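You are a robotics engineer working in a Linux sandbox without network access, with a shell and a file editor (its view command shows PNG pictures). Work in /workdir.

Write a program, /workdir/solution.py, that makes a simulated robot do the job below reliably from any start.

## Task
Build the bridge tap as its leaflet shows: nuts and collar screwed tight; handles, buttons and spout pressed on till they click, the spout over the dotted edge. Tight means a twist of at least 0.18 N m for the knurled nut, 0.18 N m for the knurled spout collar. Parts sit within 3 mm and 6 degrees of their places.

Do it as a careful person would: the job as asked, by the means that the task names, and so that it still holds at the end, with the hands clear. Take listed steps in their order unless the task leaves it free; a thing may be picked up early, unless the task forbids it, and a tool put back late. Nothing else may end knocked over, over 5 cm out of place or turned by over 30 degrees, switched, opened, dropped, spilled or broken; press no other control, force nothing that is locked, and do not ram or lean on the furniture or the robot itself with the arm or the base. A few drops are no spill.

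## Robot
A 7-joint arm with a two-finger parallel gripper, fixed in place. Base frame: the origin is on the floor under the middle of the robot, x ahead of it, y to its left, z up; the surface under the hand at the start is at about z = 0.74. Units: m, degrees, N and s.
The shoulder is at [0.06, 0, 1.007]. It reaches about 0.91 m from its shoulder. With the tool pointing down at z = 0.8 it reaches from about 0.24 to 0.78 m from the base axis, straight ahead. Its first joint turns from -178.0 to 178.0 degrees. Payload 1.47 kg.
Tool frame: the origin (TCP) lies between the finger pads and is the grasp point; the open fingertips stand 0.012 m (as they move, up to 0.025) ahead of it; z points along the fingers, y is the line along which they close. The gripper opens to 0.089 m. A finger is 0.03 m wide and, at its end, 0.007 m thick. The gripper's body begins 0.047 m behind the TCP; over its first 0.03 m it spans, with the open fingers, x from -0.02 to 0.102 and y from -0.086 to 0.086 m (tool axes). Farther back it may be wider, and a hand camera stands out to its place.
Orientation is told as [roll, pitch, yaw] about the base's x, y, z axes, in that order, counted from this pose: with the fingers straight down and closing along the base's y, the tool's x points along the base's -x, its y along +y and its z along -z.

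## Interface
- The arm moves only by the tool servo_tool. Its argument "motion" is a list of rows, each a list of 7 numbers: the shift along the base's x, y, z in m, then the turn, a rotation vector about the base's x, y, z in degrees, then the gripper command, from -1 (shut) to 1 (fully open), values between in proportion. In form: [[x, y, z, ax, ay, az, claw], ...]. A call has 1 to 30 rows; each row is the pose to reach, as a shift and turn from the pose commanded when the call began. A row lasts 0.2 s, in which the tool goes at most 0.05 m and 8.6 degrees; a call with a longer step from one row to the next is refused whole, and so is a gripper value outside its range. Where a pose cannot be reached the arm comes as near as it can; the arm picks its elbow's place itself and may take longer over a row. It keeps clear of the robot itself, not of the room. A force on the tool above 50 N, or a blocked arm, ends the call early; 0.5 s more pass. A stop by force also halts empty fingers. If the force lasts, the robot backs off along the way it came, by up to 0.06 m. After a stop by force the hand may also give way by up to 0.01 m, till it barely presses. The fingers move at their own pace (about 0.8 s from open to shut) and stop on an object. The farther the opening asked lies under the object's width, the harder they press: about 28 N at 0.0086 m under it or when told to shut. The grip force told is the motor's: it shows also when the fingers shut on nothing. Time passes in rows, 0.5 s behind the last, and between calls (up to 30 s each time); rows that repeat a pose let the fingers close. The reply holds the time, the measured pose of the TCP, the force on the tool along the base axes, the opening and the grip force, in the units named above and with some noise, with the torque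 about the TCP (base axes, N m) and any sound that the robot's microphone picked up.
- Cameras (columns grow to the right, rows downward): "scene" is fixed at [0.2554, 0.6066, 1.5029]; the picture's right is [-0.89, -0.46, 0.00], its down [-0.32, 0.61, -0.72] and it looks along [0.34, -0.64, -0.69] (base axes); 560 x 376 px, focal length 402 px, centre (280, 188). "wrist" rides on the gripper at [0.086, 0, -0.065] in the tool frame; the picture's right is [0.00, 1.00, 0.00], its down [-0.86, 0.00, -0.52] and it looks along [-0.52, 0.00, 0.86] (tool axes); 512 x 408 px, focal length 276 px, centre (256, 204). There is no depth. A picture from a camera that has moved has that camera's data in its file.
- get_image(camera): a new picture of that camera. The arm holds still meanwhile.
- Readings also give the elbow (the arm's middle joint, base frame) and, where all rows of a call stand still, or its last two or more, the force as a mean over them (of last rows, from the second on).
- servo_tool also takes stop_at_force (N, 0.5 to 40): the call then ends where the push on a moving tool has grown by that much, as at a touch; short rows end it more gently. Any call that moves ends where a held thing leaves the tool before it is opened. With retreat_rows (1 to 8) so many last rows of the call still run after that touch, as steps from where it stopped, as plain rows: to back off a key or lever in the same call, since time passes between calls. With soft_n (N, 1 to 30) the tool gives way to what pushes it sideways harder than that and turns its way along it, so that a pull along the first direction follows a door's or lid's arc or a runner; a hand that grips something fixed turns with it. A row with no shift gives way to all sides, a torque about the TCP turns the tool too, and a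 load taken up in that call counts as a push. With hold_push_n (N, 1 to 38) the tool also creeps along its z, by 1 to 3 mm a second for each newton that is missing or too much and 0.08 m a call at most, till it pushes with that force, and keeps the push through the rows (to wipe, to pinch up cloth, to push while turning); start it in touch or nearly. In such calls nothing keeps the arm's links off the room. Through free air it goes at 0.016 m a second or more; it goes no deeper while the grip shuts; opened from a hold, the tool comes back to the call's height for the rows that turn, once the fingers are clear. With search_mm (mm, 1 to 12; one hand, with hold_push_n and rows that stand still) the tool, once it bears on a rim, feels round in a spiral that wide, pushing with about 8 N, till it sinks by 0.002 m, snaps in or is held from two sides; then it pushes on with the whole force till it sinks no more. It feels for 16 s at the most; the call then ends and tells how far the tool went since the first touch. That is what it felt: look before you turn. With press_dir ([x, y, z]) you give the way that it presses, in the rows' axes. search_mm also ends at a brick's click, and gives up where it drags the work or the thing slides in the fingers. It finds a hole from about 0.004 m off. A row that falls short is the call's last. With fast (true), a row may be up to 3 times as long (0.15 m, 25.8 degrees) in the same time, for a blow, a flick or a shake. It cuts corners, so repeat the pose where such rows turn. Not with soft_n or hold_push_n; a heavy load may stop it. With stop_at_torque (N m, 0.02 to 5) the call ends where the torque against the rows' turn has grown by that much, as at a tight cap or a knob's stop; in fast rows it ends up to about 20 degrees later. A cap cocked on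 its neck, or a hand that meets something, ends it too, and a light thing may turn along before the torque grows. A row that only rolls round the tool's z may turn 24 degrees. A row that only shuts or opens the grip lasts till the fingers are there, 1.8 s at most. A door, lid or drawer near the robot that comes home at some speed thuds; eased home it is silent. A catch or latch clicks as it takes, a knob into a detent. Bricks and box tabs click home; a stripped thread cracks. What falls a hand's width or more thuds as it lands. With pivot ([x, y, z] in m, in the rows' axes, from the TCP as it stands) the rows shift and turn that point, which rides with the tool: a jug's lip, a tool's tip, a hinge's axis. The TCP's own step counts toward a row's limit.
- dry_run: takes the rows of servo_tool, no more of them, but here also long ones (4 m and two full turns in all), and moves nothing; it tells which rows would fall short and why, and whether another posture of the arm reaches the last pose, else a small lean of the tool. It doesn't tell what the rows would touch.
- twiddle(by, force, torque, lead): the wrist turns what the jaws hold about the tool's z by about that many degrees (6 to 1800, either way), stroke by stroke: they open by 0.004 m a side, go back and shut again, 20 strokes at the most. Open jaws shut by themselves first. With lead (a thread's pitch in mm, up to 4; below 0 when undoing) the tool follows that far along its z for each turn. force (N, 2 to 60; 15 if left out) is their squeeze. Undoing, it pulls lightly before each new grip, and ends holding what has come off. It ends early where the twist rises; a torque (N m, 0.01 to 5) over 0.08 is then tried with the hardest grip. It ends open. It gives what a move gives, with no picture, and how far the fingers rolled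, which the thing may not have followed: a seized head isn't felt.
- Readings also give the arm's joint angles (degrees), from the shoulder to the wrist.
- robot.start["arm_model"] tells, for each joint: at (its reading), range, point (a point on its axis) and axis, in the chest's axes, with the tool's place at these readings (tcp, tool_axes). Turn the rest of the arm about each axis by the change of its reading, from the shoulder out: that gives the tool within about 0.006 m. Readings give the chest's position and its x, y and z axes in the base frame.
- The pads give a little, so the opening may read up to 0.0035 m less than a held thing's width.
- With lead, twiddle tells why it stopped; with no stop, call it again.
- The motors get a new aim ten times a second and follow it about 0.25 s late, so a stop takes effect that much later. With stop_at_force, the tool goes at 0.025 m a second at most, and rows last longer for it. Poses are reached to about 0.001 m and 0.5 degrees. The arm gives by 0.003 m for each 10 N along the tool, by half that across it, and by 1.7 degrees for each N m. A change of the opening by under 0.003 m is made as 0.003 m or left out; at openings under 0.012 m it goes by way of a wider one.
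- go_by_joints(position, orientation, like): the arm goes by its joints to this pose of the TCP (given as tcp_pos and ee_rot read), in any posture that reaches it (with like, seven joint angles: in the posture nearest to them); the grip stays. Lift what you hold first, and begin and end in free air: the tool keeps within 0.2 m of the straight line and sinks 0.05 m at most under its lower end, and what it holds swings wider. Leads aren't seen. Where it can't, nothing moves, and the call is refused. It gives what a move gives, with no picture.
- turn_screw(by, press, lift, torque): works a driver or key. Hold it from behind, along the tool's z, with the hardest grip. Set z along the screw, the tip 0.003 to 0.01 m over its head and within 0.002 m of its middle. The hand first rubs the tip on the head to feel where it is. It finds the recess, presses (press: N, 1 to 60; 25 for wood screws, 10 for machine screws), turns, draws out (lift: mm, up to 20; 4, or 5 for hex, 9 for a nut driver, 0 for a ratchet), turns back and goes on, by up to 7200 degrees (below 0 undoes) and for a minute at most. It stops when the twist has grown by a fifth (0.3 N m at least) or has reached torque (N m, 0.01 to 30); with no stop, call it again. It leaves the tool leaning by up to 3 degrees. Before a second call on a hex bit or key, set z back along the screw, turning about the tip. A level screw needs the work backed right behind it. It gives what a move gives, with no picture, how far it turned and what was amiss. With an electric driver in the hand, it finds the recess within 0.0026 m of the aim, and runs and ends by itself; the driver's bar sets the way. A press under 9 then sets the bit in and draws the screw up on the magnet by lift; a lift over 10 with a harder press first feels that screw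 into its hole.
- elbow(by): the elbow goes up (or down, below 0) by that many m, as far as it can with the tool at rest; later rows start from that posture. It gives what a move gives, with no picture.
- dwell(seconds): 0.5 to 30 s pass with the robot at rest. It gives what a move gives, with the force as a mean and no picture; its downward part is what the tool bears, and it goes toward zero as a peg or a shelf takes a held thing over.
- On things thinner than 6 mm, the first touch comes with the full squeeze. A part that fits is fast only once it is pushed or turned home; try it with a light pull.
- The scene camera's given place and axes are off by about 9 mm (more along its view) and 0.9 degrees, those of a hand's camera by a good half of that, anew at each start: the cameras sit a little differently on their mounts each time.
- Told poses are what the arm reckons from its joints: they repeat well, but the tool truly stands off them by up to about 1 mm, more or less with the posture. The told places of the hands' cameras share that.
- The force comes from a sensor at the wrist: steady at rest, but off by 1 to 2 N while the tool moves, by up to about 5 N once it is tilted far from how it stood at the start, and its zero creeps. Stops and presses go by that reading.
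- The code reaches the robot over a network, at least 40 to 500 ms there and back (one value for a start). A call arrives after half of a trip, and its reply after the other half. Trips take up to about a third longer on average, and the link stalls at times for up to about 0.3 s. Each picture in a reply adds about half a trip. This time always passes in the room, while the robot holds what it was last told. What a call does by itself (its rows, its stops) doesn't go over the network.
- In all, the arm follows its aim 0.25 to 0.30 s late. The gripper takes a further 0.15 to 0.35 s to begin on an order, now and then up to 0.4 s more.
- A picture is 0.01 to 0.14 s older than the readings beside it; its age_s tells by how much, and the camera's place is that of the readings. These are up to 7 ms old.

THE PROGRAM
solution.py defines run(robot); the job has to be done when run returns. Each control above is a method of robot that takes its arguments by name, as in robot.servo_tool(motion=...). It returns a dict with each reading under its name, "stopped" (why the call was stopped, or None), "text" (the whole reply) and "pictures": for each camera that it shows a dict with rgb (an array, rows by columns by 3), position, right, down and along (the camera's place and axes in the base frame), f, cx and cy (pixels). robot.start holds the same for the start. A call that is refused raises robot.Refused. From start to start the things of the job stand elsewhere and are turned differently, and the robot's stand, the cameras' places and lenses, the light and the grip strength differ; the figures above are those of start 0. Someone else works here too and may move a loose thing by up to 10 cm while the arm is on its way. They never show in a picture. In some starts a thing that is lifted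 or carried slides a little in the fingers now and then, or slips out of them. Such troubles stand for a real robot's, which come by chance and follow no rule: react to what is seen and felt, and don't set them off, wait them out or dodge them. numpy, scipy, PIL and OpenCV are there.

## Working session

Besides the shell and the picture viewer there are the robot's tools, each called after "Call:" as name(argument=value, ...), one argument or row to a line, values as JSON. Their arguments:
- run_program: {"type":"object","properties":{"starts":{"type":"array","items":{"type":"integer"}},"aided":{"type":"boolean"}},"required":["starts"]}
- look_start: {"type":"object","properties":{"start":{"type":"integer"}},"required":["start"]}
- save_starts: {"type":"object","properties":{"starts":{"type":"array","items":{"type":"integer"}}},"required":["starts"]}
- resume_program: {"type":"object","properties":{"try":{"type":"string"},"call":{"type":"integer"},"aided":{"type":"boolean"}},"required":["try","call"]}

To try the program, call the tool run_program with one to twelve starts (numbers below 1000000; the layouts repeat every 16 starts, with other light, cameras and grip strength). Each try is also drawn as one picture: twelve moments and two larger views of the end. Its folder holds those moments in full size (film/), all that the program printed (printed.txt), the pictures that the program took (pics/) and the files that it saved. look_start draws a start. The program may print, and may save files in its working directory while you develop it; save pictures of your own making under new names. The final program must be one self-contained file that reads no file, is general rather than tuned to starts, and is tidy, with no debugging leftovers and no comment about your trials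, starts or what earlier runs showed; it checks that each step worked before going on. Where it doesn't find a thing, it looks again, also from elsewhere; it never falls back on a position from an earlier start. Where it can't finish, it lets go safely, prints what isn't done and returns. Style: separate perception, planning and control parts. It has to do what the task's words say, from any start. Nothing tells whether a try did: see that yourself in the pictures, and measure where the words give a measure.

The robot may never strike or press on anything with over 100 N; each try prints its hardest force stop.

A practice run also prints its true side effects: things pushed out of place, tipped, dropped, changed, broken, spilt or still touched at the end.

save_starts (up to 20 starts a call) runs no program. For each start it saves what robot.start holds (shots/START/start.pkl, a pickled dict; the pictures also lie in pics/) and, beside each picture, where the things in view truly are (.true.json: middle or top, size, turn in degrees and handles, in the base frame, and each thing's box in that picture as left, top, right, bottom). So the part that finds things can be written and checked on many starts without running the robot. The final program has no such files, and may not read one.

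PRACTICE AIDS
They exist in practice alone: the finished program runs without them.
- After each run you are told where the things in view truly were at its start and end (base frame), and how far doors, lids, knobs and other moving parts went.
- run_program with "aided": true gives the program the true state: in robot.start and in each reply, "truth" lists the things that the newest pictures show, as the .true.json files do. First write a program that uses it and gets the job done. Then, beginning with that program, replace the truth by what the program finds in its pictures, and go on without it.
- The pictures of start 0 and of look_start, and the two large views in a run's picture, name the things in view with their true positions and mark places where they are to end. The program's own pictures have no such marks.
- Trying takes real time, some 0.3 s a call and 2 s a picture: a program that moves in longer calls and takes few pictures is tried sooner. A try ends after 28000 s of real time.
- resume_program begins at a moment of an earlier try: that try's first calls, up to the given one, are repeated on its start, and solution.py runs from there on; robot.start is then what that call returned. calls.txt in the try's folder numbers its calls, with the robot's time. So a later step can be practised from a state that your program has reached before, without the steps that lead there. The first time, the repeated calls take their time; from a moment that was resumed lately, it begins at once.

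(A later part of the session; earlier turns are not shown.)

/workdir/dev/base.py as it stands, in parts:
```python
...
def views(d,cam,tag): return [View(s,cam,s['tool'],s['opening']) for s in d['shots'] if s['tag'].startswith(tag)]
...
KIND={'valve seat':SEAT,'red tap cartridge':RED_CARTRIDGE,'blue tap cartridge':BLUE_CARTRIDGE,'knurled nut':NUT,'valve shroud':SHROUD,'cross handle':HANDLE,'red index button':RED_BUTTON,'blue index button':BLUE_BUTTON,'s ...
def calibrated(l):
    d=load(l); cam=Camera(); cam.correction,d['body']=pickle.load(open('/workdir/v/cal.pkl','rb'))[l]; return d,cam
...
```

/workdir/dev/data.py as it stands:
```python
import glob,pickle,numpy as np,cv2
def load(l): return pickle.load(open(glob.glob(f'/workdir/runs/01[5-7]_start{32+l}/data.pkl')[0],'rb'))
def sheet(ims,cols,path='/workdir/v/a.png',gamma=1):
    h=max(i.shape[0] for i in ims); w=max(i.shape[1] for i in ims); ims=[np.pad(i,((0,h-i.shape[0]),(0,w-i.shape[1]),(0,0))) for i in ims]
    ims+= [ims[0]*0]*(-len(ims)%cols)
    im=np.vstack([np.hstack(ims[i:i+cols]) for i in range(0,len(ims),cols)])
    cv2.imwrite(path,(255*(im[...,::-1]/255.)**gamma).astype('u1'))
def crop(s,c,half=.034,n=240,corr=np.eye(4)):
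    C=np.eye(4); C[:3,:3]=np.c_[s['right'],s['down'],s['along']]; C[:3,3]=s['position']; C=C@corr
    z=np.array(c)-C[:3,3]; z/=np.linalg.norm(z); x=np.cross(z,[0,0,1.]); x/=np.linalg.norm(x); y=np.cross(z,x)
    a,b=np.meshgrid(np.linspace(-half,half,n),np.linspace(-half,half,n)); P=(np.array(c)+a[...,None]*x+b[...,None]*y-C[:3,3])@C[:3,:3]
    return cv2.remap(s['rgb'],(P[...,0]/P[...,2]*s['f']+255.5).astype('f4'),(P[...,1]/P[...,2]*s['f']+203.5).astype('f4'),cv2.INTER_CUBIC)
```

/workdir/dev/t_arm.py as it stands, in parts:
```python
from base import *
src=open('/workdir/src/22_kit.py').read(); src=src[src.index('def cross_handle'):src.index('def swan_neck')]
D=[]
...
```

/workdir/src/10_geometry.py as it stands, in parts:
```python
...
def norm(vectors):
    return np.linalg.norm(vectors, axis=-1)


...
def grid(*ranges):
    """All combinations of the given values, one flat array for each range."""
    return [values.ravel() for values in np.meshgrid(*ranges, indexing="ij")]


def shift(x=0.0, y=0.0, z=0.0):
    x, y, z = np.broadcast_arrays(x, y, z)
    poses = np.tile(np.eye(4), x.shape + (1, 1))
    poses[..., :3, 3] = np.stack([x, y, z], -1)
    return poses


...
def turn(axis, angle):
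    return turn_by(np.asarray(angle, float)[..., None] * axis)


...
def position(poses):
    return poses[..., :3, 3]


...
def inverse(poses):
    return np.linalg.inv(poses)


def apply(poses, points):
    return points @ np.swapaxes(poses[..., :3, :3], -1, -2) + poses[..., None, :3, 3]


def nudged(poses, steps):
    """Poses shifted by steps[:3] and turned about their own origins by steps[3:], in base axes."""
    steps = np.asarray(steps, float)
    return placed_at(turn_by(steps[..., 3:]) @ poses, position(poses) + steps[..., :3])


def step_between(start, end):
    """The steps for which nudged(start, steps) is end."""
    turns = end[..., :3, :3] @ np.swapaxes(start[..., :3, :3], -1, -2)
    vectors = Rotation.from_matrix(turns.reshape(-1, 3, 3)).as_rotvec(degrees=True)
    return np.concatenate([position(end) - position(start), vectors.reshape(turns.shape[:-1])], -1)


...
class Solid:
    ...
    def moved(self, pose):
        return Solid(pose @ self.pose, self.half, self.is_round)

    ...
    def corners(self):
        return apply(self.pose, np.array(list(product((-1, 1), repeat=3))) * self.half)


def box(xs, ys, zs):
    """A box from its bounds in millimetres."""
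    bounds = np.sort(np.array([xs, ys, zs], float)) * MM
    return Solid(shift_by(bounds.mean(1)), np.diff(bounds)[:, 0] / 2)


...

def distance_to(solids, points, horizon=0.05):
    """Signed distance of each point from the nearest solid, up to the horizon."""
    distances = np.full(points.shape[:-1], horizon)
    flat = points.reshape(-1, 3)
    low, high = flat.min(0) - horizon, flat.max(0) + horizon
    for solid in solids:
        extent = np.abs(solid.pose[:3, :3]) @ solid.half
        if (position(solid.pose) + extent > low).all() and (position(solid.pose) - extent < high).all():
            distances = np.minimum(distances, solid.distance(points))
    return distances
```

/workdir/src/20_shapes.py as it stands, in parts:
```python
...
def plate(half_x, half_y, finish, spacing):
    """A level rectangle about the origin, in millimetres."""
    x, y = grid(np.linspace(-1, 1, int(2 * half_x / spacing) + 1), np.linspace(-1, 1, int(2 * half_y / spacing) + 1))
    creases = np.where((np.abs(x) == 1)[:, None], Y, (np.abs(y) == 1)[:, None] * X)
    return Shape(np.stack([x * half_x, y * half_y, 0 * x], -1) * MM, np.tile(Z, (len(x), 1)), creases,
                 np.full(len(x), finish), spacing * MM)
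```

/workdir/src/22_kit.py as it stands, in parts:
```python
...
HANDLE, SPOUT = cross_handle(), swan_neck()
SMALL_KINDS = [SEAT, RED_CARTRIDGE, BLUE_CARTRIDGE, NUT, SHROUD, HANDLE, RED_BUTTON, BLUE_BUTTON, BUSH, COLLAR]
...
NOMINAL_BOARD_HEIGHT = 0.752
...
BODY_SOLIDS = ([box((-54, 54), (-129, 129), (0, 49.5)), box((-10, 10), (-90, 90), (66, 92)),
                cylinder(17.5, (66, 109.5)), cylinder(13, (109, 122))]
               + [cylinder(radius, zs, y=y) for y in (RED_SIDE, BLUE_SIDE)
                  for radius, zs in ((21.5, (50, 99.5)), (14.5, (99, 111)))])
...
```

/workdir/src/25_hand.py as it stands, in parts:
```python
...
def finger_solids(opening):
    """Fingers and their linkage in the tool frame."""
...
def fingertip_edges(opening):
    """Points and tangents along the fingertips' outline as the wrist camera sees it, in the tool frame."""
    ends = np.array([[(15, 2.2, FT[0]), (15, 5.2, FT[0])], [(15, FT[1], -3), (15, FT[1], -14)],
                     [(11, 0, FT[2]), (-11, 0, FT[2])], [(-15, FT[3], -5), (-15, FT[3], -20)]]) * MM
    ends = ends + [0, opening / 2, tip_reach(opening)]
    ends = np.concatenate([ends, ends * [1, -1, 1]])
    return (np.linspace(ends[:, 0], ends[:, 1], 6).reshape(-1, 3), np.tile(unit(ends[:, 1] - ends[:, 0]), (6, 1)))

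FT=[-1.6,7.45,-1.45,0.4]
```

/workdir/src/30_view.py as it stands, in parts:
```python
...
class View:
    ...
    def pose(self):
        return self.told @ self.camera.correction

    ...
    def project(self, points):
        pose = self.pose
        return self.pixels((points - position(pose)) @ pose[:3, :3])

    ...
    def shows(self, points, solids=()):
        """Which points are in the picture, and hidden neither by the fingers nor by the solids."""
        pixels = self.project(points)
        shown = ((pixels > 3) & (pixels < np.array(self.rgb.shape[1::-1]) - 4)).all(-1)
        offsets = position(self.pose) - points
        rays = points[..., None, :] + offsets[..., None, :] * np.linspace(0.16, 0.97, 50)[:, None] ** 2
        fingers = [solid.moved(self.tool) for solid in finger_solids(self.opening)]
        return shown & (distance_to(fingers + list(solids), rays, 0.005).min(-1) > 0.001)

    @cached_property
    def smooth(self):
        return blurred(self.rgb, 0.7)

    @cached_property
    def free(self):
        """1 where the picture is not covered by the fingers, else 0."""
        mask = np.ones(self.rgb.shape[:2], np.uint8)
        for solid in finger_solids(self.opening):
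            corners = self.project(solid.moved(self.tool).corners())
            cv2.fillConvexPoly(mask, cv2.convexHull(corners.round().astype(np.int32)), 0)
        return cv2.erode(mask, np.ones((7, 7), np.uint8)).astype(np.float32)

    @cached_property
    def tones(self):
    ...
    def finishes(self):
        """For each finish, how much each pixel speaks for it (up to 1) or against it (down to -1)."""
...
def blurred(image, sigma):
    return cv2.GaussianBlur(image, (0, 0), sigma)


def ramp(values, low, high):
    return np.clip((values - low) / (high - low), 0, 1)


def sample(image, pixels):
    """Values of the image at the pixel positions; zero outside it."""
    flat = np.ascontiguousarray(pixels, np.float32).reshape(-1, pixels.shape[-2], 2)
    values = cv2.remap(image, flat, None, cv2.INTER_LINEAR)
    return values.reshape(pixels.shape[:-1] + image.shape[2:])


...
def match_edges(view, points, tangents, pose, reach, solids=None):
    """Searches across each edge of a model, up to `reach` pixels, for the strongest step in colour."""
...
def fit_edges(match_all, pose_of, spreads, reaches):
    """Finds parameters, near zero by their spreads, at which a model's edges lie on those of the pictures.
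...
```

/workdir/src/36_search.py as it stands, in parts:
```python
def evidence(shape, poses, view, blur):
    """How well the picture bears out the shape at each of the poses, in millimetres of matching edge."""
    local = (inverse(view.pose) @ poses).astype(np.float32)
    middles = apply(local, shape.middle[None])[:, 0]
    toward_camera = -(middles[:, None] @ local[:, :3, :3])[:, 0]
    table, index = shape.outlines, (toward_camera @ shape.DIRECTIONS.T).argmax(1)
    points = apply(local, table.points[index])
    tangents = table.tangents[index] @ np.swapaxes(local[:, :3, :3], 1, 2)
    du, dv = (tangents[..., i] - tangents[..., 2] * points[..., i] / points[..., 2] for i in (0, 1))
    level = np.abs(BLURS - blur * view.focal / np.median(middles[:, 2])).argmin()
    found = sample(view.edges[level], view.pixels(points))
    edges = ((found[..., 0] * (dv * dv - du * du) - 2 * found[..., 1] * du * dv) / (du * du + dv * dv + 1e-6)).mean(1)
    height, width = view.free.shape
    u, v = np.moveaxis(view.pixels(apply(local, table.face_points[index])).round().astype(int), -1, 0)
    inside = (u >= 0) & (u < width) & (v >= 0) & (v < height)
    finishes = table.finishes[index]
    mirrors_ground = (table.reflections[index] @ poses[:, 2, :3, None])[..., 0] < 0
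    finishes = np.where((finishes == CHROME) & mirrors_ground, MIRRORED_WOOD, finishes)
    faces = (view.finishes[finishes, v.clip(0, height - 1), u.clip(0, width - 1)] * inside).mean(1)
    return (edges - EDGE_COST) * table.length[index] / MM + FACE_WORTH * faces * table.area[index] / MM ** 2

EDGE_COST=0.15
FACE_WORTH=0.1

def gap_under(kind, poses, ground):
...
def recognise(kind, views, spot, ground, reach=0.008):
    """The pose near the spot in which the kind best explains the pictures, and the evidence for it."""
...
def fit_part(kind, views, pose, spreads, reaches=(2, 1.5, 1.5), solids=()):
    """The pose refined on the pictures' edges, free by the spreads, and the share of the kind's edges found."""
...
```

View /workdir/v/a.png

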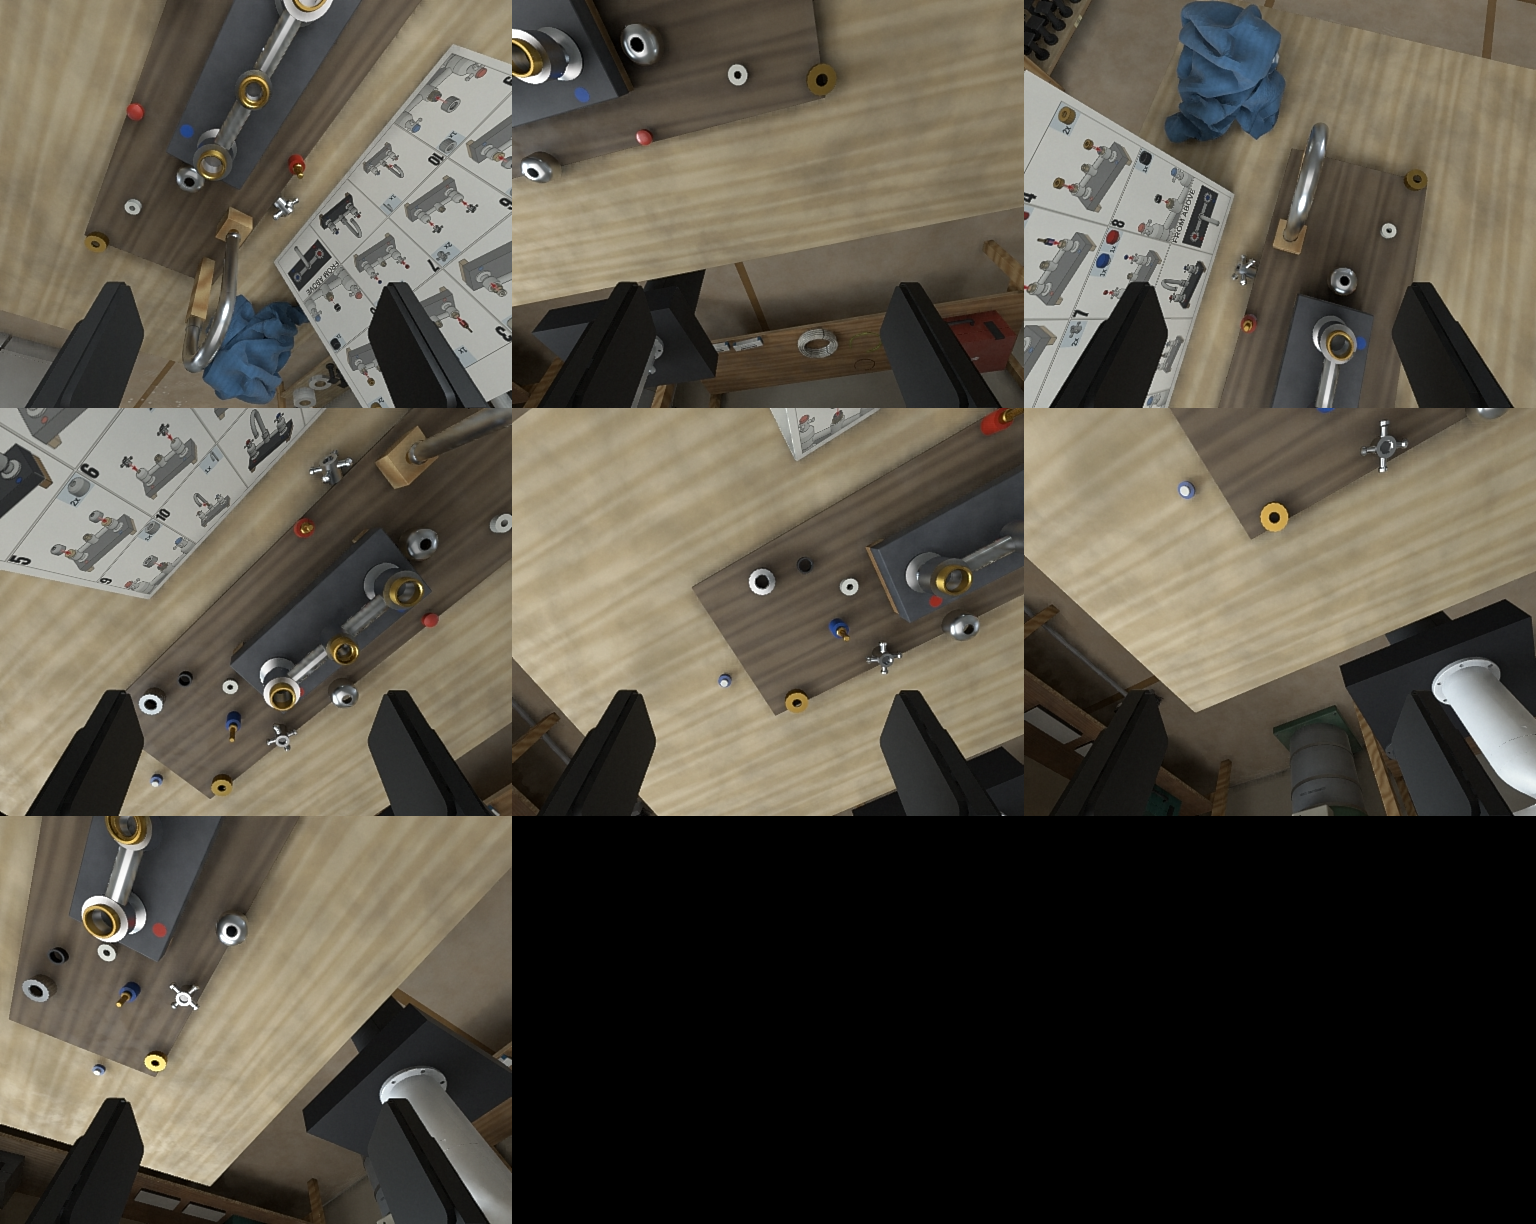

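```bash
cd /workdir; python3 - <<'E'
import re
p='src/25_hand.py'; s=open(p).read()
s=s.replace('''    ends = np.array([[(15, 2.2, FT[0]), (15, 5.2, FT[0])], [(15, FT[1], -3), (15, FT[1], -14)],
                     [(11, 0, FT[2]), (-11, 0, FT[2])], [(-15, FT[3], -5), (-15, FT[3], -20)]]) * MM''','''    ends = np.array([[(15, 2.2, -1.6), (15, 5.2, -1.6)], [(15, 7.45, -3), (15, 7.45, -14)],
                     [(11, 0, -1.45), (-11, 0, -1.45)], [(-15, 0.4, -5), (-15, 0.4, -20)]]) * MM''').replace('\nFT=[-1.6,7.45,-1.45,0.4]\n','')
open(p,'w').write(s)
p='src/36_search.py'; s=open(p).read()
s=s.replace('''(edges - EDGE_COST) * table.length[index] / MM + FACE_WORTH * faces * table.area[index] / MM ** 2

EDGE_COST=0.15
FACE_WORTH=0.1
''','''(edges - 0.15) * table.length[index] / MM + 0.1 * faces * table.area[index] / MM ** 2

''')
open(p,'w').write(s)
p='src/30_view.py'; s=open(p).read()
s=s.replace('''        mask = np.ones(self.rgb.shape[:2], np.uint8)
        for solid in finger_solids(self.opening):
            corners = self.project(solid.moved(self.tool).corners())
            cv2.fillConvexPoly(mask, cv2.convexHull(corners.round().astype(np.int32)), 0)
        return cv2.erode(mask, np.ones((7, 7), np.uint8)).astype(np.float32)
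''','''        return self.uncovered([solid.moved(self.tool) for solid in finger_solids(self.opening)])

    def uncovered(self, solids):
        """1 where the picture shows none of the solids, else 0."""
        mask = np.ones(self.rgb.shape[:2], np.uint8)
        for solid in solids:
            corners = self.project(solid.corners())
            cv2.fillConvexPoly(mask, cv2.convexHull(corners.round().astype(np.int32)), 0)
        return cv2.erode(mask, np.ones((7, 7), np.uint8)).astype(np.float32)
''')
open(p,'w').write(s)
p='src/10_geometry.py'; s=open(p).read()
s=s.replace('''        return apply(self.pose, np.array(list(product((-1, 1), repeat=3))) * self.half)
''','''        """Points whose convex hull is the solid, or nearly so."""
        rim = turn(Z, np.arange(0, 360, 30))[:, :2, 0] if self.is_round else product((-1, 1), repeat=2)
        return apply(self.pose, np.array([(x, y, z) for x, y in rim for z in (-1, 1)]) * self.half)
''')
s=s.replace('''def distance_to(solids''','''def moved(solids, pose):
    return [solid.moved(pose) for solid in solids]


def distance_to(solids''')
open(p,'w').write(s)
E
cat > src/38_scene.py <<'E'

def fit_plate(shape, views, pose, reaches, spreads, solids):
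    """The pose of a flat rectangle refined on its rim, and the share of the rim that was found."""
    rim = shape.creases.any(1)
    values, share = fit_edges(
        lambda trial, reach: [match_edges(view, shape.points[rim], shape.creases[rim], trial, reach, solids) for view in views],
        lambda values: nudged(pose, values), spreads, reaches)
    return nudged(pose, values), share


def find_leaflet(views, board, solids):
    """Looks behind the board for a leaning sheet that is paper inside and wood in front; gives its foot's pose."""
    x, y, yaw = grid(np.arange(0.13, 0.3, 0.01), np.arange(-0.24, 0.241, 0.012), np.arange(-12, 13, 3))
    feet = board @ shift(x, y, -BOARD_THICKNESS) @ turn(Z, yaw)
    inside = apply(LEAFLET_LEAN, np.stack(grid(np.linspace(-0.135, 0.135, 5), np.linspace(-0.197, 0.197, 7), 0), -1))
    outside = apply(LEAFLET_LEAN, np.stack(np.c_[grid(np.linspace(-0.135, 0.135, 7), (-0.223, 0.223), 0),
                                                grid(-0.163, np.linspace(-0.197, 0.197, 9), 0)], -1))
    score = 0
    for view in views:
        paper = blurred(view.finishes[CHROME] - 0.2 * view.free, 2) * view.uncovered(solids)
        score += sample(paper, view.project(apply(feet, inside))).sum(1) - sample(paper, view.project(apply(feet, outside))).sum(1)
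    return feet[score.argmax()]
E
cat >> src/22_kit.py <<'E'

# The board's frame lies like the body's. The spout's stand is part of the board.
BOARD_THICKNESS = 0.012
BOARD_TOP = plate(125, 370, HIDDEN, 12)
STAND_SOLIDS = [box((68, 108), (-230, -190), (0, 35)), box((73, 103), (-335, -305), (0, 125))]
SPOUT_ON_STAND = shift(0.088, -0.21, 0.003) @ turn(Z, -90)

# The leaflet's frame is on the table under the middle of its lower edge, with x toward its back.
LEAFLET_SHEET = plate(148.5, 210, WHITE, 8)
LEAFLET_LEAN = shift(z=0.005) @ turn(Y, -60.3) @ shift(0.1485)
E
cat > dev/t_fix.py <<'E'
from base import *
ims=[]
for l in range(16):
    d,cam=calibrated(l); V=views(d,cam,'high'); B=d['body']; sol=moved(BODY_SOLIDS+STAND_SOLIDS,B)+moved(SPOUT.solids,B@SPOUT_ON_STAND)
    t=time.time(); bd,q=fit_plate(BOARD_TOP,V,B,(10,6,3,2),[.01,.01,.0002,.01,.01,2],sol); t1=time.time()
    F=find_leaflet(V,bd,sol); t2=time.time(); L,q2=fit_plate(LEAFLET_SHEET,V,F@LEAFLET_LEAN,(10,7,5,3,2),[.01]*3+[2]*3,sol); F2=L@inverse(LEAFLET_LEAN)
    S,q3=fit_part(SPOUT,V,bd@SPOUT_ON_STAND,[.003,.003,.001,1,1,3],(4,3,2,1.5))
    print(l,(step_between(B,bd)*[1e3,1e3,1e3,1,1,1])[[0,1,5]].round(1),round(q,2),'|',position(inverse(bd)@F2),(step_between(F,F2)*[1e3,1e3,1e3,1,1,1]).round(0),round(q2,2),'|',(step_between(SPOUT_ON_STAND,inverse(bd)@S)*[1e3,1e3,1e3,1,1,1]).round(1),round(q3,2),'%.1f %.1f %.1f'%(t1-t,t2-t1,time.time()-t2))
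E
cd dev; OMP_NUM_THREADS=1 python3 t_fix.py
```

```text
0 [ 1.5 -0.5  0.1] 0.5 | [ 0.178  0.027 -0.012] [-2.  3. -0.  0. -0. -1.] 0.81 | [-1.1  0.2 -2.   0.  -0.1 -0.1] 0.5 0.2 0.2 0.2
1 [ 1. -1. -0.] 0.44 | [ 0.175  0.001 -0.013] [ 5.  1. -1. -0.  3.  0.] 0.62 | [-0.2  1.3 -1.2  0.3 -0.1 -0.2] 0.39 0.1 0.2 0.2
2 [ 0.9 -0.8  0.1] 0.65 | [ 0.191  0.081 -0.011] [ 1.  9.  1.  0.  0. -0.] 0.84 | [-1.2  0.8 -1.6  0.   0.2 -0.1] 0.61 0.1 0.2 0.2
3 [ 1.1 -0.6  0. ] 0.62 | [ 0.18  -0.063 -0.013] [ 0. -3. -1.  0.  3.  0.] 0.65 | [-0.8  0.7 -1.4  0.2 -0.1 -0.3] 0.55 0.1 0.2 0.3
4 [ 0.4 -0.5 -0. ] 0.63 | [ 0.197 -0.05  -0.012] [-3. -2. -0. -0. -0.  0.] 0.82 | [-0.9  0.4 -0.8  0.2  0.2  0. ] 0.52 0.1 0.2 0.2
5 [ 1.3 -1.  -0.1] 0.44 | [ 0.19  -0.054 -0.008] [-0. -6.  4. -0.  1.  1.] 0.61 | [ 0.1  1.3 -0.8 -0.2 -0.5  0.1] 0.44 0.1 0.2 0.2
6 [ 1.  -0.4 -0.1] 0.37 | [ 0.193  0.001 -0.013] [ 3.  1. -1.  0. -0. -0.] 0.62 | [ 0.   0.4 -1.5 -0.2 -0.3 -0.5] 0.4 0.1 0.2 0.2
7 [-0.2 -1.   0. ] 0.69 | [ 0.183  0.012 -0.011] [ 2. -2.  1.  0.  0.  1.] 0.77 | [ 0.1  0.2 -1.2 -0.2 -0.2 -0.2] 0.55 0.2 0.2 0.2
8 [0.5 0.2 0.1] 0.6 | [ 0.196 -0.012 -0.013] [ 6. -0. -1.  0. -0.  1.] 0.81 | [-0.5 -0.5 -1.7  0.2 -0.1 -0.2] 0.48 0.1 0.2 0.2
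9 [ 0.3 -0.2  0.1] 0.62 | [ 0.181 -0.082 -0.012] [ 1.  2.  0. -0.  0.  1.] 0.81 | [-0.   0.6 -1.3  0.1 -0.1 -0. ] 0.49 0.2 0.2 0.3
10 [-0.7  1.1 -0. ] 0.53 | [ 0.169 -0.088 -0.013] [ 1.  4. -1. -0.  0.  0.] 0.86 | [-0.3  1.3  0.   0.5 -0.1  0.4] 0.42 0.1 0.2 0.2
11 [ 0.4 -0.4  0. ] 0.56 | [ 0.188  0.    -0.011] [-2.  0.  1.  0.  0.  0.] 0.81 | [ 0.1  1.4 -0.3  0.2 -0.1  0. ] 0.49 0.1 0.2 0.2
12 [ 0.5 -0.6  0.1] 0.59 | [ 0.188  0.05  -0.011] [-2.  2.  1.  0. -0.  0.] 0.76 | [-0.8 -0.1 -0.9 -0.2 -0.1 -0.2] 0.44 0.2 0.2 0.2
13 [ 0.2 -1.3 -0. ] 0.6 | [ 0.172 -0.067 -0.011] [ 2. -7.  1. -0.  0.  1.] 0.71 | [-0.3  1.3 -0.7 -0.1 -0.1 -0. ] 0.52 0.1 0.2 0.2
14 [ 0.1 -0.8 -0.1] 0.68 | [ 0.17   0.064 -0.011] [0. 4. 1. 0. 0. 0.] 0.78 | [ 0.   0.8 -1.7  0.1  0.1 -0.4] 0.5 0.1 0.2 0.2
15 [ 0.9 -1.3 -0.1] 0.53 | [ 0.178  0.07  -0.011] [-2. 10.  1.  0.  0. -1.] 0.74 | [-0.3  1.9 -1.2  0.1 -0.1 -0.1] 0.39 0.2 0.2 0.2
```

```bash
cd /workdir; cat >> src/22_kit.py <<'E'
LEAFLET_SOLIDS = [box((-152, 150), (-212, 212), (-12, 1)).moved(LEAFLET_LEAN),
                  box((70, 198), (-212, 212), (0, 120)), box((120, 180), (-212, 212), (0, 215))]
E
cat >> src/38_scene.py <<'E'


def level_map(views, images, cells, solids):
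    """The images laid onto the cells and averaged, nearer views counting more; and how well each cell is seen."""
    total, seen = 0, 0
    for view, image in zip(views, images):
        values, weights = np.moveaxis(sample(np.dstack([image, view.free * view.uncovered(solids)]), view.project(cells)), -1, 0)
        weights = weights * (0.3 / norm(cells - position(view.pose))) ** 2
        total, seen = total + weights * values, seen + weights
    return total / np.maximum(seen, 1e-6), seen


def find_cloths(views, board, solids):
    """Boxes around the big blue patches beside the board."""
    size = 0.01
    x, y = np.meshgrid(np.arange(-0.6, 0.6, size), np.arange(-0.8, 0.8, size), indexing="ij")
    local = np.stack([x, y, 0 * x], -1)
    blue, seen = level_map(views, [view.finishes[BLUE] for view in views], apply(board, local), solids)
    labels, count = ndimage.label(ndimage.binary_opening((blue > 0.3) & (seen > 0), np.ones((4, 4))))
    patches = [local[labels == label] / MM for label in range(1, count + 1)]
    return [box(*np.transpose([patch.min(0) - 12, patch.max(0) + [12, 12, 90]])).moved(board) for patch in patches]


@dataclass(eq=False)
class Part:
    kind: Kind
    pose: np.ndarray
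    evidence: float = 0.0

    @property
    def solids(self):
        return moved(self.kind.solids, self.pose)

    @property
    def middle(self):
        return apply(self.pose, self.kind.shape.middle[None])[0]


class Scene:
    """What is known of the workplace."""

    LEAST_EVIDENCE = 25

    def __init__(self):
        self.body = None
        self.board = None
        self.surroundings = []
        self.loose = []
        self.mounted = []            # parts whose poses are given in the body's frame
        self.unknown_below = NOMINAL_BOARD_HEIGHT + 0.27

    def ground(self):
        """The table, the board and the body's slab."""
        if self.board is None:
            return []
        depth = BOARD_THICKNESS / MM
        return [box((-1500, 1500), (-1500, 1500), (-100, -depth)).moved(self.board),
                box((-125, 125), (-370, 370), (-40, 0)).moved(self.board), BODY_SOLIDS[0].moved(self.body)]

    def standing(self, without=None):
        """Everything that stands on the ground, but for one part."""
        if self.board is None:
            return []
        tap = BODY_SOLIDS + [solid for part in self.mounted if part is not without for solid in part.solids]
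        return (moved(tap, self.body) + moved(STAND_SOLIDS, self.board) + self.surroundings
                + [solid for part in self.loose if part is not without for solid in part.solids])

    def solids(self, without=None):
        return self.ground()[:2] + self.standing(without)

    def map_fixtures(self, views):
        """Finds the board, the spout on its stand, the leaflet and any cloth."""
        spout = Part(SPOUT, self.body @ SPOUT_ON_STAND)
        solids = moved(BODY_SOLIDS + STAND_SOLIDS, self.body) + spout.solids
        self.board, _ = fit_plate(BOARD_TOP, views, self.body, (10, 6, 3, 2), [0.01, 0.01, 1e-4, 0.01, 0.01, 2], solids)
        sheet, _ = fit_plate(LEAFLET_SHEET, views, find_leaflet(views, self.board, solids) @ LEAFLET_LEAN,
                             (10, 7, 5, 3, 2), [0.01, 0.01, 0.003, 0.5, 0.5, 2], solids)
        leaflet = moved(LEAFLET_SOLIDS, sheet @ inverse(LEAFLET_LEAN))
        self.surroundings = leaflet + find_cloths(views, self.board, solids + leaflet)
        self.loose = [spout]

    def identify(self, views, spot, kinds=SMALL_KINDS):
        """The part at the spot that best explains the pictures."""
        return max((Part(kind, *recognise(kind, views, spot, self.ground())) for kind in kinds),
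                   key=lambda part: part.evidence)

    def map_parts(self, views):
        """Forgets the loose parts whose places the pictures show bare, and takes in those that are new."""
        size = 0.003
        x, y = np.meshgrid(np.arange(-0.32, 0.32, size), np.arange(-0.55, 0.55, size), indexing="ij")
        cells = apply(self.board, np.stack([x, y, 0 * x + 0.005], -1))
        images = [view.foreign for view in views]
        for part in list(self.loose):
            foreign, seen = level_map(views, images, apply(part.pose, part.kind.shape.points[None, ::20]), self.standing(part))
            if part.kind is not SPOUT and (seen > 0.5).mean() > 0.7 and foreign[seen > 0.5].mean() < 0.15:
                self.loose.remove(part)
        foreign, seen = level_map(views, images, cells, self.standing())
        foreign = blurred(foreign * np.minimum(seen / 0.4, 1), 0.006 / size)
        self.debug=foreign.copy(),seen
        while foreign.max() > 0.2:
            spot = cells.reshape(-1, 3)[foreign.argmax()]
            showing = sorted((view for view in views if view.shows(spot[None] + 0.01 * Z, self.standing())[0]),
                             key=lambda view: norm(position(view.pose) - spot))[:3]
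            if showing:
                part = self.identify(showing, spot)
                part.peak=foreign.max(); part.n=len(showing)
                if part.evidence > self.LEAST_EVIDENCE and all(norm(part.middle - other.middle) > 0.02 for other in self.loose):
                    self.loose.append(part)
                    foreign[distance_to(part.solids, cells) < 0.012] = 0
                else: self.rej.append(part)
            foreign[norm(cells - spot) < 0.02] = 0
E
python3 - <<'E'
p='/workdir/src/30_view.py'; s=open(p).read()
s=s.replace('''    @cached_property
    def edges(self):''','''    @cached_property
    def foreign(self):
        """From 0 where a pixel shows wood to 1 where it shows something else."""
        return np.maximum(self.finishes[[CHROME, BRASS, RED, BLUE, WHITE, BLACK]].max(0), 0)

    @cached_property
    def edges(self):''')
open(p,'w').write(s)
E
cat > dev/t_map.py <<'E'
from base import *
ims=[]
for l in map(int,sys.argv[2:]):
    d,cam=calibrated(l); V=views(d,cam,tuple(sys.argv[1].split(','))); sc=Scene(); sc.body=d['body']; sc.rej=[]
    t=time.time(); sc.map_fixtures(V); sc.map_parts(V); out=[]; used=set()
    for tp in d['parts']:
        p=min(sc.loose,key=lambda p:norm(p.middle-tp['centre'])); e=norm(p.middle-tp['centre'])
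        if e>.02: out.append('MISS %s %s'%(tp['name'],apply(inverse(sc.board),np.array([tp['centre']]))[0].round(2)))
        else:
            used.add(p)
            if p.kind is not KIND[tp['name']]: out.append('WRONG %s as %s'%(tp['name'],p.kind.name))
    loc=lambda p:apply(inverse(sc.board),p.middle[None])[0][:2].round(2)
    print(l,'%.0fs'%(time.time()-t),'minpeak %.2f minev %.0f'%(min(p.peak for p in used),min(p.evidence for p in used)),out,'extra',[(p.kind.name[-6:],int(p.evidence),*loc(p)) for p in sc.loose[1:] if p not in used][:6],len(sc.loose)-15,'rej',len(sc.rej),[(position(inverse(sc.board)@s.pose).round(2),s.half.round(2)) for s in sc.surroundings[3:]])
    f,s=sc.debug; ims.append((np.dstack([f,f,np.maximum(f,.4*(s<.2))]).clip(0,1)*255).astype('u1'))
sheet(ims,4)
E
cd dev; OMP_NUM_THREADS=1 python3 t_map.py high 0 1 2 3 4 5 7 10 2>&1 | sed 's/np.float64//g'
```

```text
0 21s minpeak 0.38 minev 55 [] extra [('shroud', 27, (-0.05), (0.2))] 1 rej 5 [(array([ 0.32, -0.54,  0.04]), array([0.16, 0.2 , 0.05]))]
1 18s minpeak 0.38 minev 60 [] extra [('shroud', 37, (0.09), (0.29))] 1 rej 5 [(array([ 0.32, -0.54,  0.04]), array([0.16, 0.21, 0.05]))]
2 21s minpeak 0.26 minev 65 ['WRONG cross handle as valve shroud'] extra [('shroud', 30, (-0.0), (0.31)), ('shroud', 70, (0.09), (0.01)), ('shroud', 40, (-0.11), (0.25))] 3 rej 7 [(array([ 0.31, -0.45,  0.04]), array([0.15, 0.12, 0.05]))]
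3 17s minpeak 0.68 minev 80 ['MISS spout bush [ 0.14  0.26 -0.01]'] extra [('shroud', 153, (0.25), (0.12))] 0 rej 6 [(array([ 0.32, -0.45,  0.04]), array([0.16, 0.12, 0.05]))]
4 18s minpeak 0.57 minev 57 ['WRONG cross handle as valve shroud'] extra [('collar', 119, (0.24), (0.16))] 1 rej 4 [(array([ 0.3 , -0.49,  0.04]), array([0.13, 0.16, 0.05])), (array([ 0.38, -0.7 ,  0.04]), array([0.1 , 0.07, 0.05]))]
5 19s minpeak 0.37 minev 66 [] extra [('collar', 125, (0.24), (0.15)), ('shroud', 58, (0.09), (0.29)), ('shroud', 67, (-0.07), (0.03))] 3 rej 5 [(array([ 0.29, -0.49,  0.04]), array([0.13, 0.16, 0.05]))]
7 21s minpeak 0.41 minev 71 [] extra [('shroud', 65, (-0.0), (0.29)), ('tridge', 45, (-0.08), (0.39))] 2 rej 7 [(array([ 0.3 , -0.49,  0.04]), array([0.13, 0.16, 0.05]))]
10 20s minpeak 0.50 minev 61 [] extra [('tridge', 74, (0.32), (-0.34))] 1 rej 6 [(array([ 0.21, -0.44,  0.04]), array([0.05, 0.05, 0.05])), (array([ 0.28, -0.37,  0.04]), array([0.04, 0.04, 0.05]))]
```

View /workdir/v/a.png

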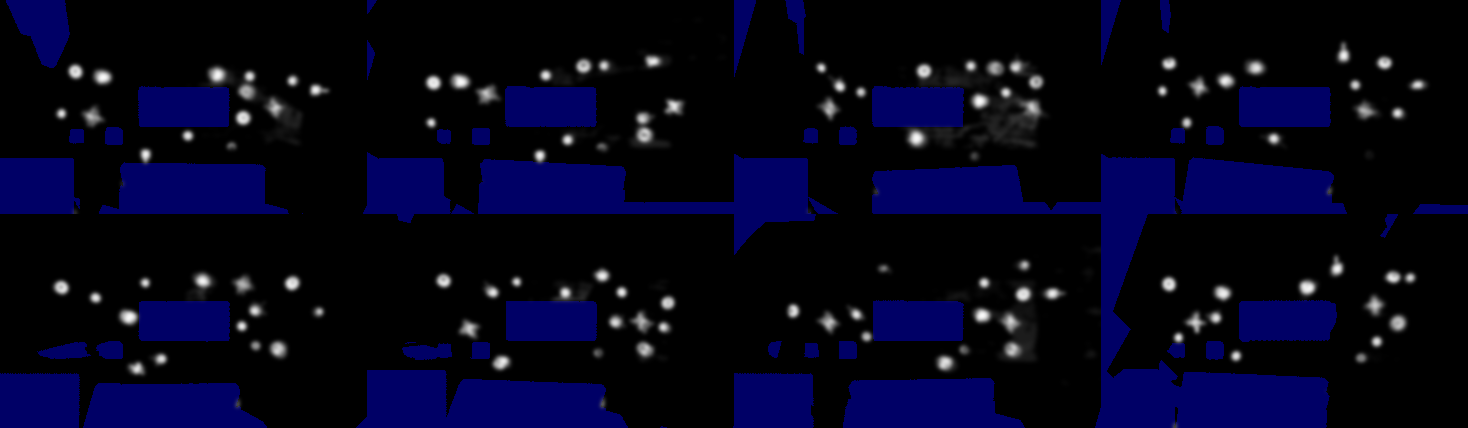

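```bash
cd /workdir; python3 - <<'E'
p='/workdir/src/30_view.py'; s=open(p).read()
s=s.replace('''        """From 0 where a pixel shows wood to 1 where it shows something else."""
        return np.maximum(self.finishes[[CHROME, BRASS, RED, BLUE, WHITE, BLACK]].max(0), 0)
''','''        """From 0 where a pixel looks like the ground around it to 1 where it stands out."""
        window = int(0.045 * self.focal / (self.pose[2, 3] - NOMINAL_BOARD_HEIGHT)) * 2 + 1
        levels = np.clip(np.dstack(self.tones) * [200, 200, 70] + [128, 128, 230], 0, 255).astype(np.uint8)
        redness, blueness, brightness = np.moveaxis((levels - cv2.medianBlur(levels, window).astype(np.float32)) / [200, 200, 70], -1, 0)
        hue = ramp(np.hypot(redness, blueness), 0.06, 0.16)
        return np.maximum(hue, ramp(-brightness, 0.45, 0.9)).astype(np.float32) * self.free
''')
open(p,'w').write(s)
p='/workdir/src/22_kit.py'; s=open(p).read()
s=s.replace("box((-152, 150), (-212, 212), (-12, 1))","box((-152, 150), (-216, 216), (-12, 1))").replace("box((70, 198), (-212, 212), (0, 120)), box((120, 180), (-212, 212), (0, 215))","box((70, 198), (-216, 216), (0, 120)), box((120, 180), (-216, 216), (0, 215))")
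open(p,'w').write(s)
E
cd dev; (OMP_NUM_THREADS=1 python3 t_map.py high 8 9 6 11 12 13 14 15 2>&1 | sed 's/np.float64//g;s/array//g' > /tmp/b.txt; ) & sleep 3; cd /workdir/dev; OMP_NUM_THREADS=1 python3 t_map.py high 0 1 2 3 4 5 7 10 2>&1 | sed 's/np.float64//g;s/array//g'; wait; cat /tmp/b.txt
```

```text
0 24s minpeak 0.63 minev 56 ['WRONG blue tap cartridge as blue button'] extra [('tridge', 44, (0.3), (-0.34))] 1 rej 6 [(([ 0.32, -0.54,  0.04]), ([0.16, 0.2 , 0.05]))]
1 21s minpeak 0.59 minev 60 [] extra [('shroud', 40, (0.28), (-0.3)), ('shroud', 107, (-0.05), (-0.18)), ('ed nut', 39, (0.08), (-0.24)), ('shroud', 35, (-0.09), (-0.28))] 4 rej 4 [(([ 0.32, -0.54,  0.04]), ([0.16, 0.21, 0.05]))]
2 22s minpeak 0.67 minev 76 [] extra [('tridge', 47, (0.32), (-0.33)), ('shroud', 71, (-0.02), (0.14)), ('tridge', 28, (-0.08), (-0.24)), ('tridge', 32, (0.3), (-0.34)), ('shroud', 74, (-0.12), (0.21))] 5 rej 4 [(([ 0.31, -0.45,  0.04]), ([0.15, 0.12, 0.05]))]
3 20s minpeak 0.45 minev 74 [] extra [('shroud', 33, (0.3), (-0.32))] 1 rej 6 [(([ 0.32, -0.45,  0.04]), ([0.16, 0.12, 0.05]))]
4 22s minpeak 0.76 minev 56 ['WRONG cross handle as valve shroud'] extra [('shroud', 77, (-0.03), (-0.13)), ('shroud', 79, (0.01), (-0.13)), ('tridge', 41, (0.31), (-0.33)), ('shroud', 37, (0.09), (0.29))] 4 rej 5 [(([ 0.3 , -0.49,  0.04]), ([0.13, 0.16, 0.05])), (([ 0.38, -0.7 ,  0.04]), ([0.1 , 0.07, 0.05]))]
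5 21s minpeak 0.60 minev 66 [] extra [('tridge', 35, (-0.09), (-0.19)), ('shroud', 102, (-0.02), (0.27)), ('shroud', 58, (0.09), (0.29))] 3 rej 6 [(([ 0.29, -0.49,  0.04]), ([0.13, 0.16, 0.05]))]
7 23s minpeak 0.67 minev 69 [] extra [('shroud', 72, (-0.0), (0.28)), ('tridge', 45, (-0.08), (0.39)), ('shroud', 47, (0.08), (0.29))] 3 rej 7 [(([ 0.3 , -0.49,  0.04]), ([0.13, 0.16, 0.05]))]
10 25s minpeak 0.77 minev 61 [] extra [('ed nut', 30, (-0.13), (0.31)), ('shroud', 49, (0.02), (0.34))] 2 rej 10 [(([ 0.21, -0.44,  0.04]), ([0.05, 0.05, 0.05])), (([ 0.28, -0.37,  0.04]), ([0.04, 0.04, 0.05]))]
8 28s minpeak 0.75 minev 72 [] extra [('collar', 31, (0.09), (-0.24)), ('shroud', 25, (0.09), (0.29))] 2 rej 10 [(([ 0.33, -0.48,  0.04]), ([0.17, 0.15, 0.05]))]
9 25s minpeak 0.58 minev 60 ['WRONG valve shroud as spout collar', 'MISS red index button [-0.2  -0.33 -0.  ]'] extra [('shroud', 44, (-0.09), (-0.33)), ('tridge', 66, (0.27), (-0.35)), ('tridge', 42, (-0.11), (-0.3))] 2 rej 9 [(([ 0.27, -0.51,  0.04]), ([0.11, 0.15, 0.05]))]
6 23s minpeak 0.67 minev 66 [] extra [('shroud', 70, (0.2), (-0.05)), ('shroud', 30, (0.32), (-0.32)), ('shroud', 46, (-0.11), (0.01))] 3 rej 8 [(([ 0.32, -0.46,  0.04]), ([0.16, 0.12, 0.05]))]
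11 22s minpeak 0.70 minev 59 [] extra [('shroud', 78, (0.19), (-0.1)), ('tridge', 33, (-0.1), (-0.31)), ('shroud', 84, (0.18), (-0.16)), ('shroud', 68, (0.13), (-0.44))] 4 rej 6 [(([ 0.27, -0.49,  0.04]), ([0.11, 0.17, 0.05]))]
12 25s minpeak 0.61 minev 64 [] extra [('shroud', 57, (0.01), (0.39))] 1 rej 12 [(([ 0.31, -0.46,  0.04]), ([0.15, 0.13, 0.05]))]
13 24s minpeak 0.69 minev 76 [] extra [] 0 rej 11 [(([ 0.29, -0.49,  0.04]), ([0.13, 0.16, 0.05])), (([ 0.38, -0.7 ,  0.04]), ([0.09, 0.06, 0.05]))]
14 18s minpeak 0.60 minev 65 ['WRONG cross handle as valve shroud'] extra [('tridge', 38, (0.32), (-0.33)), ('shroud', 61, (0.02), (0.28)), ('button', 50, (0.0), (-0.21)), ('collar', 50, (0.29), (-0.32))] 4 rej 4 [(([ 0.32, -0.46,  0.04]), ([0.16, 0.12, 0.05]))]
15 20s minpeak 0.71 minev 62 ['WRONG valve shroud as spout collar'] extra [] 0 rej 6 [(([ 0.31, -0.49,  0.04]), ([0.15, 0.16, 0.05]))]
```

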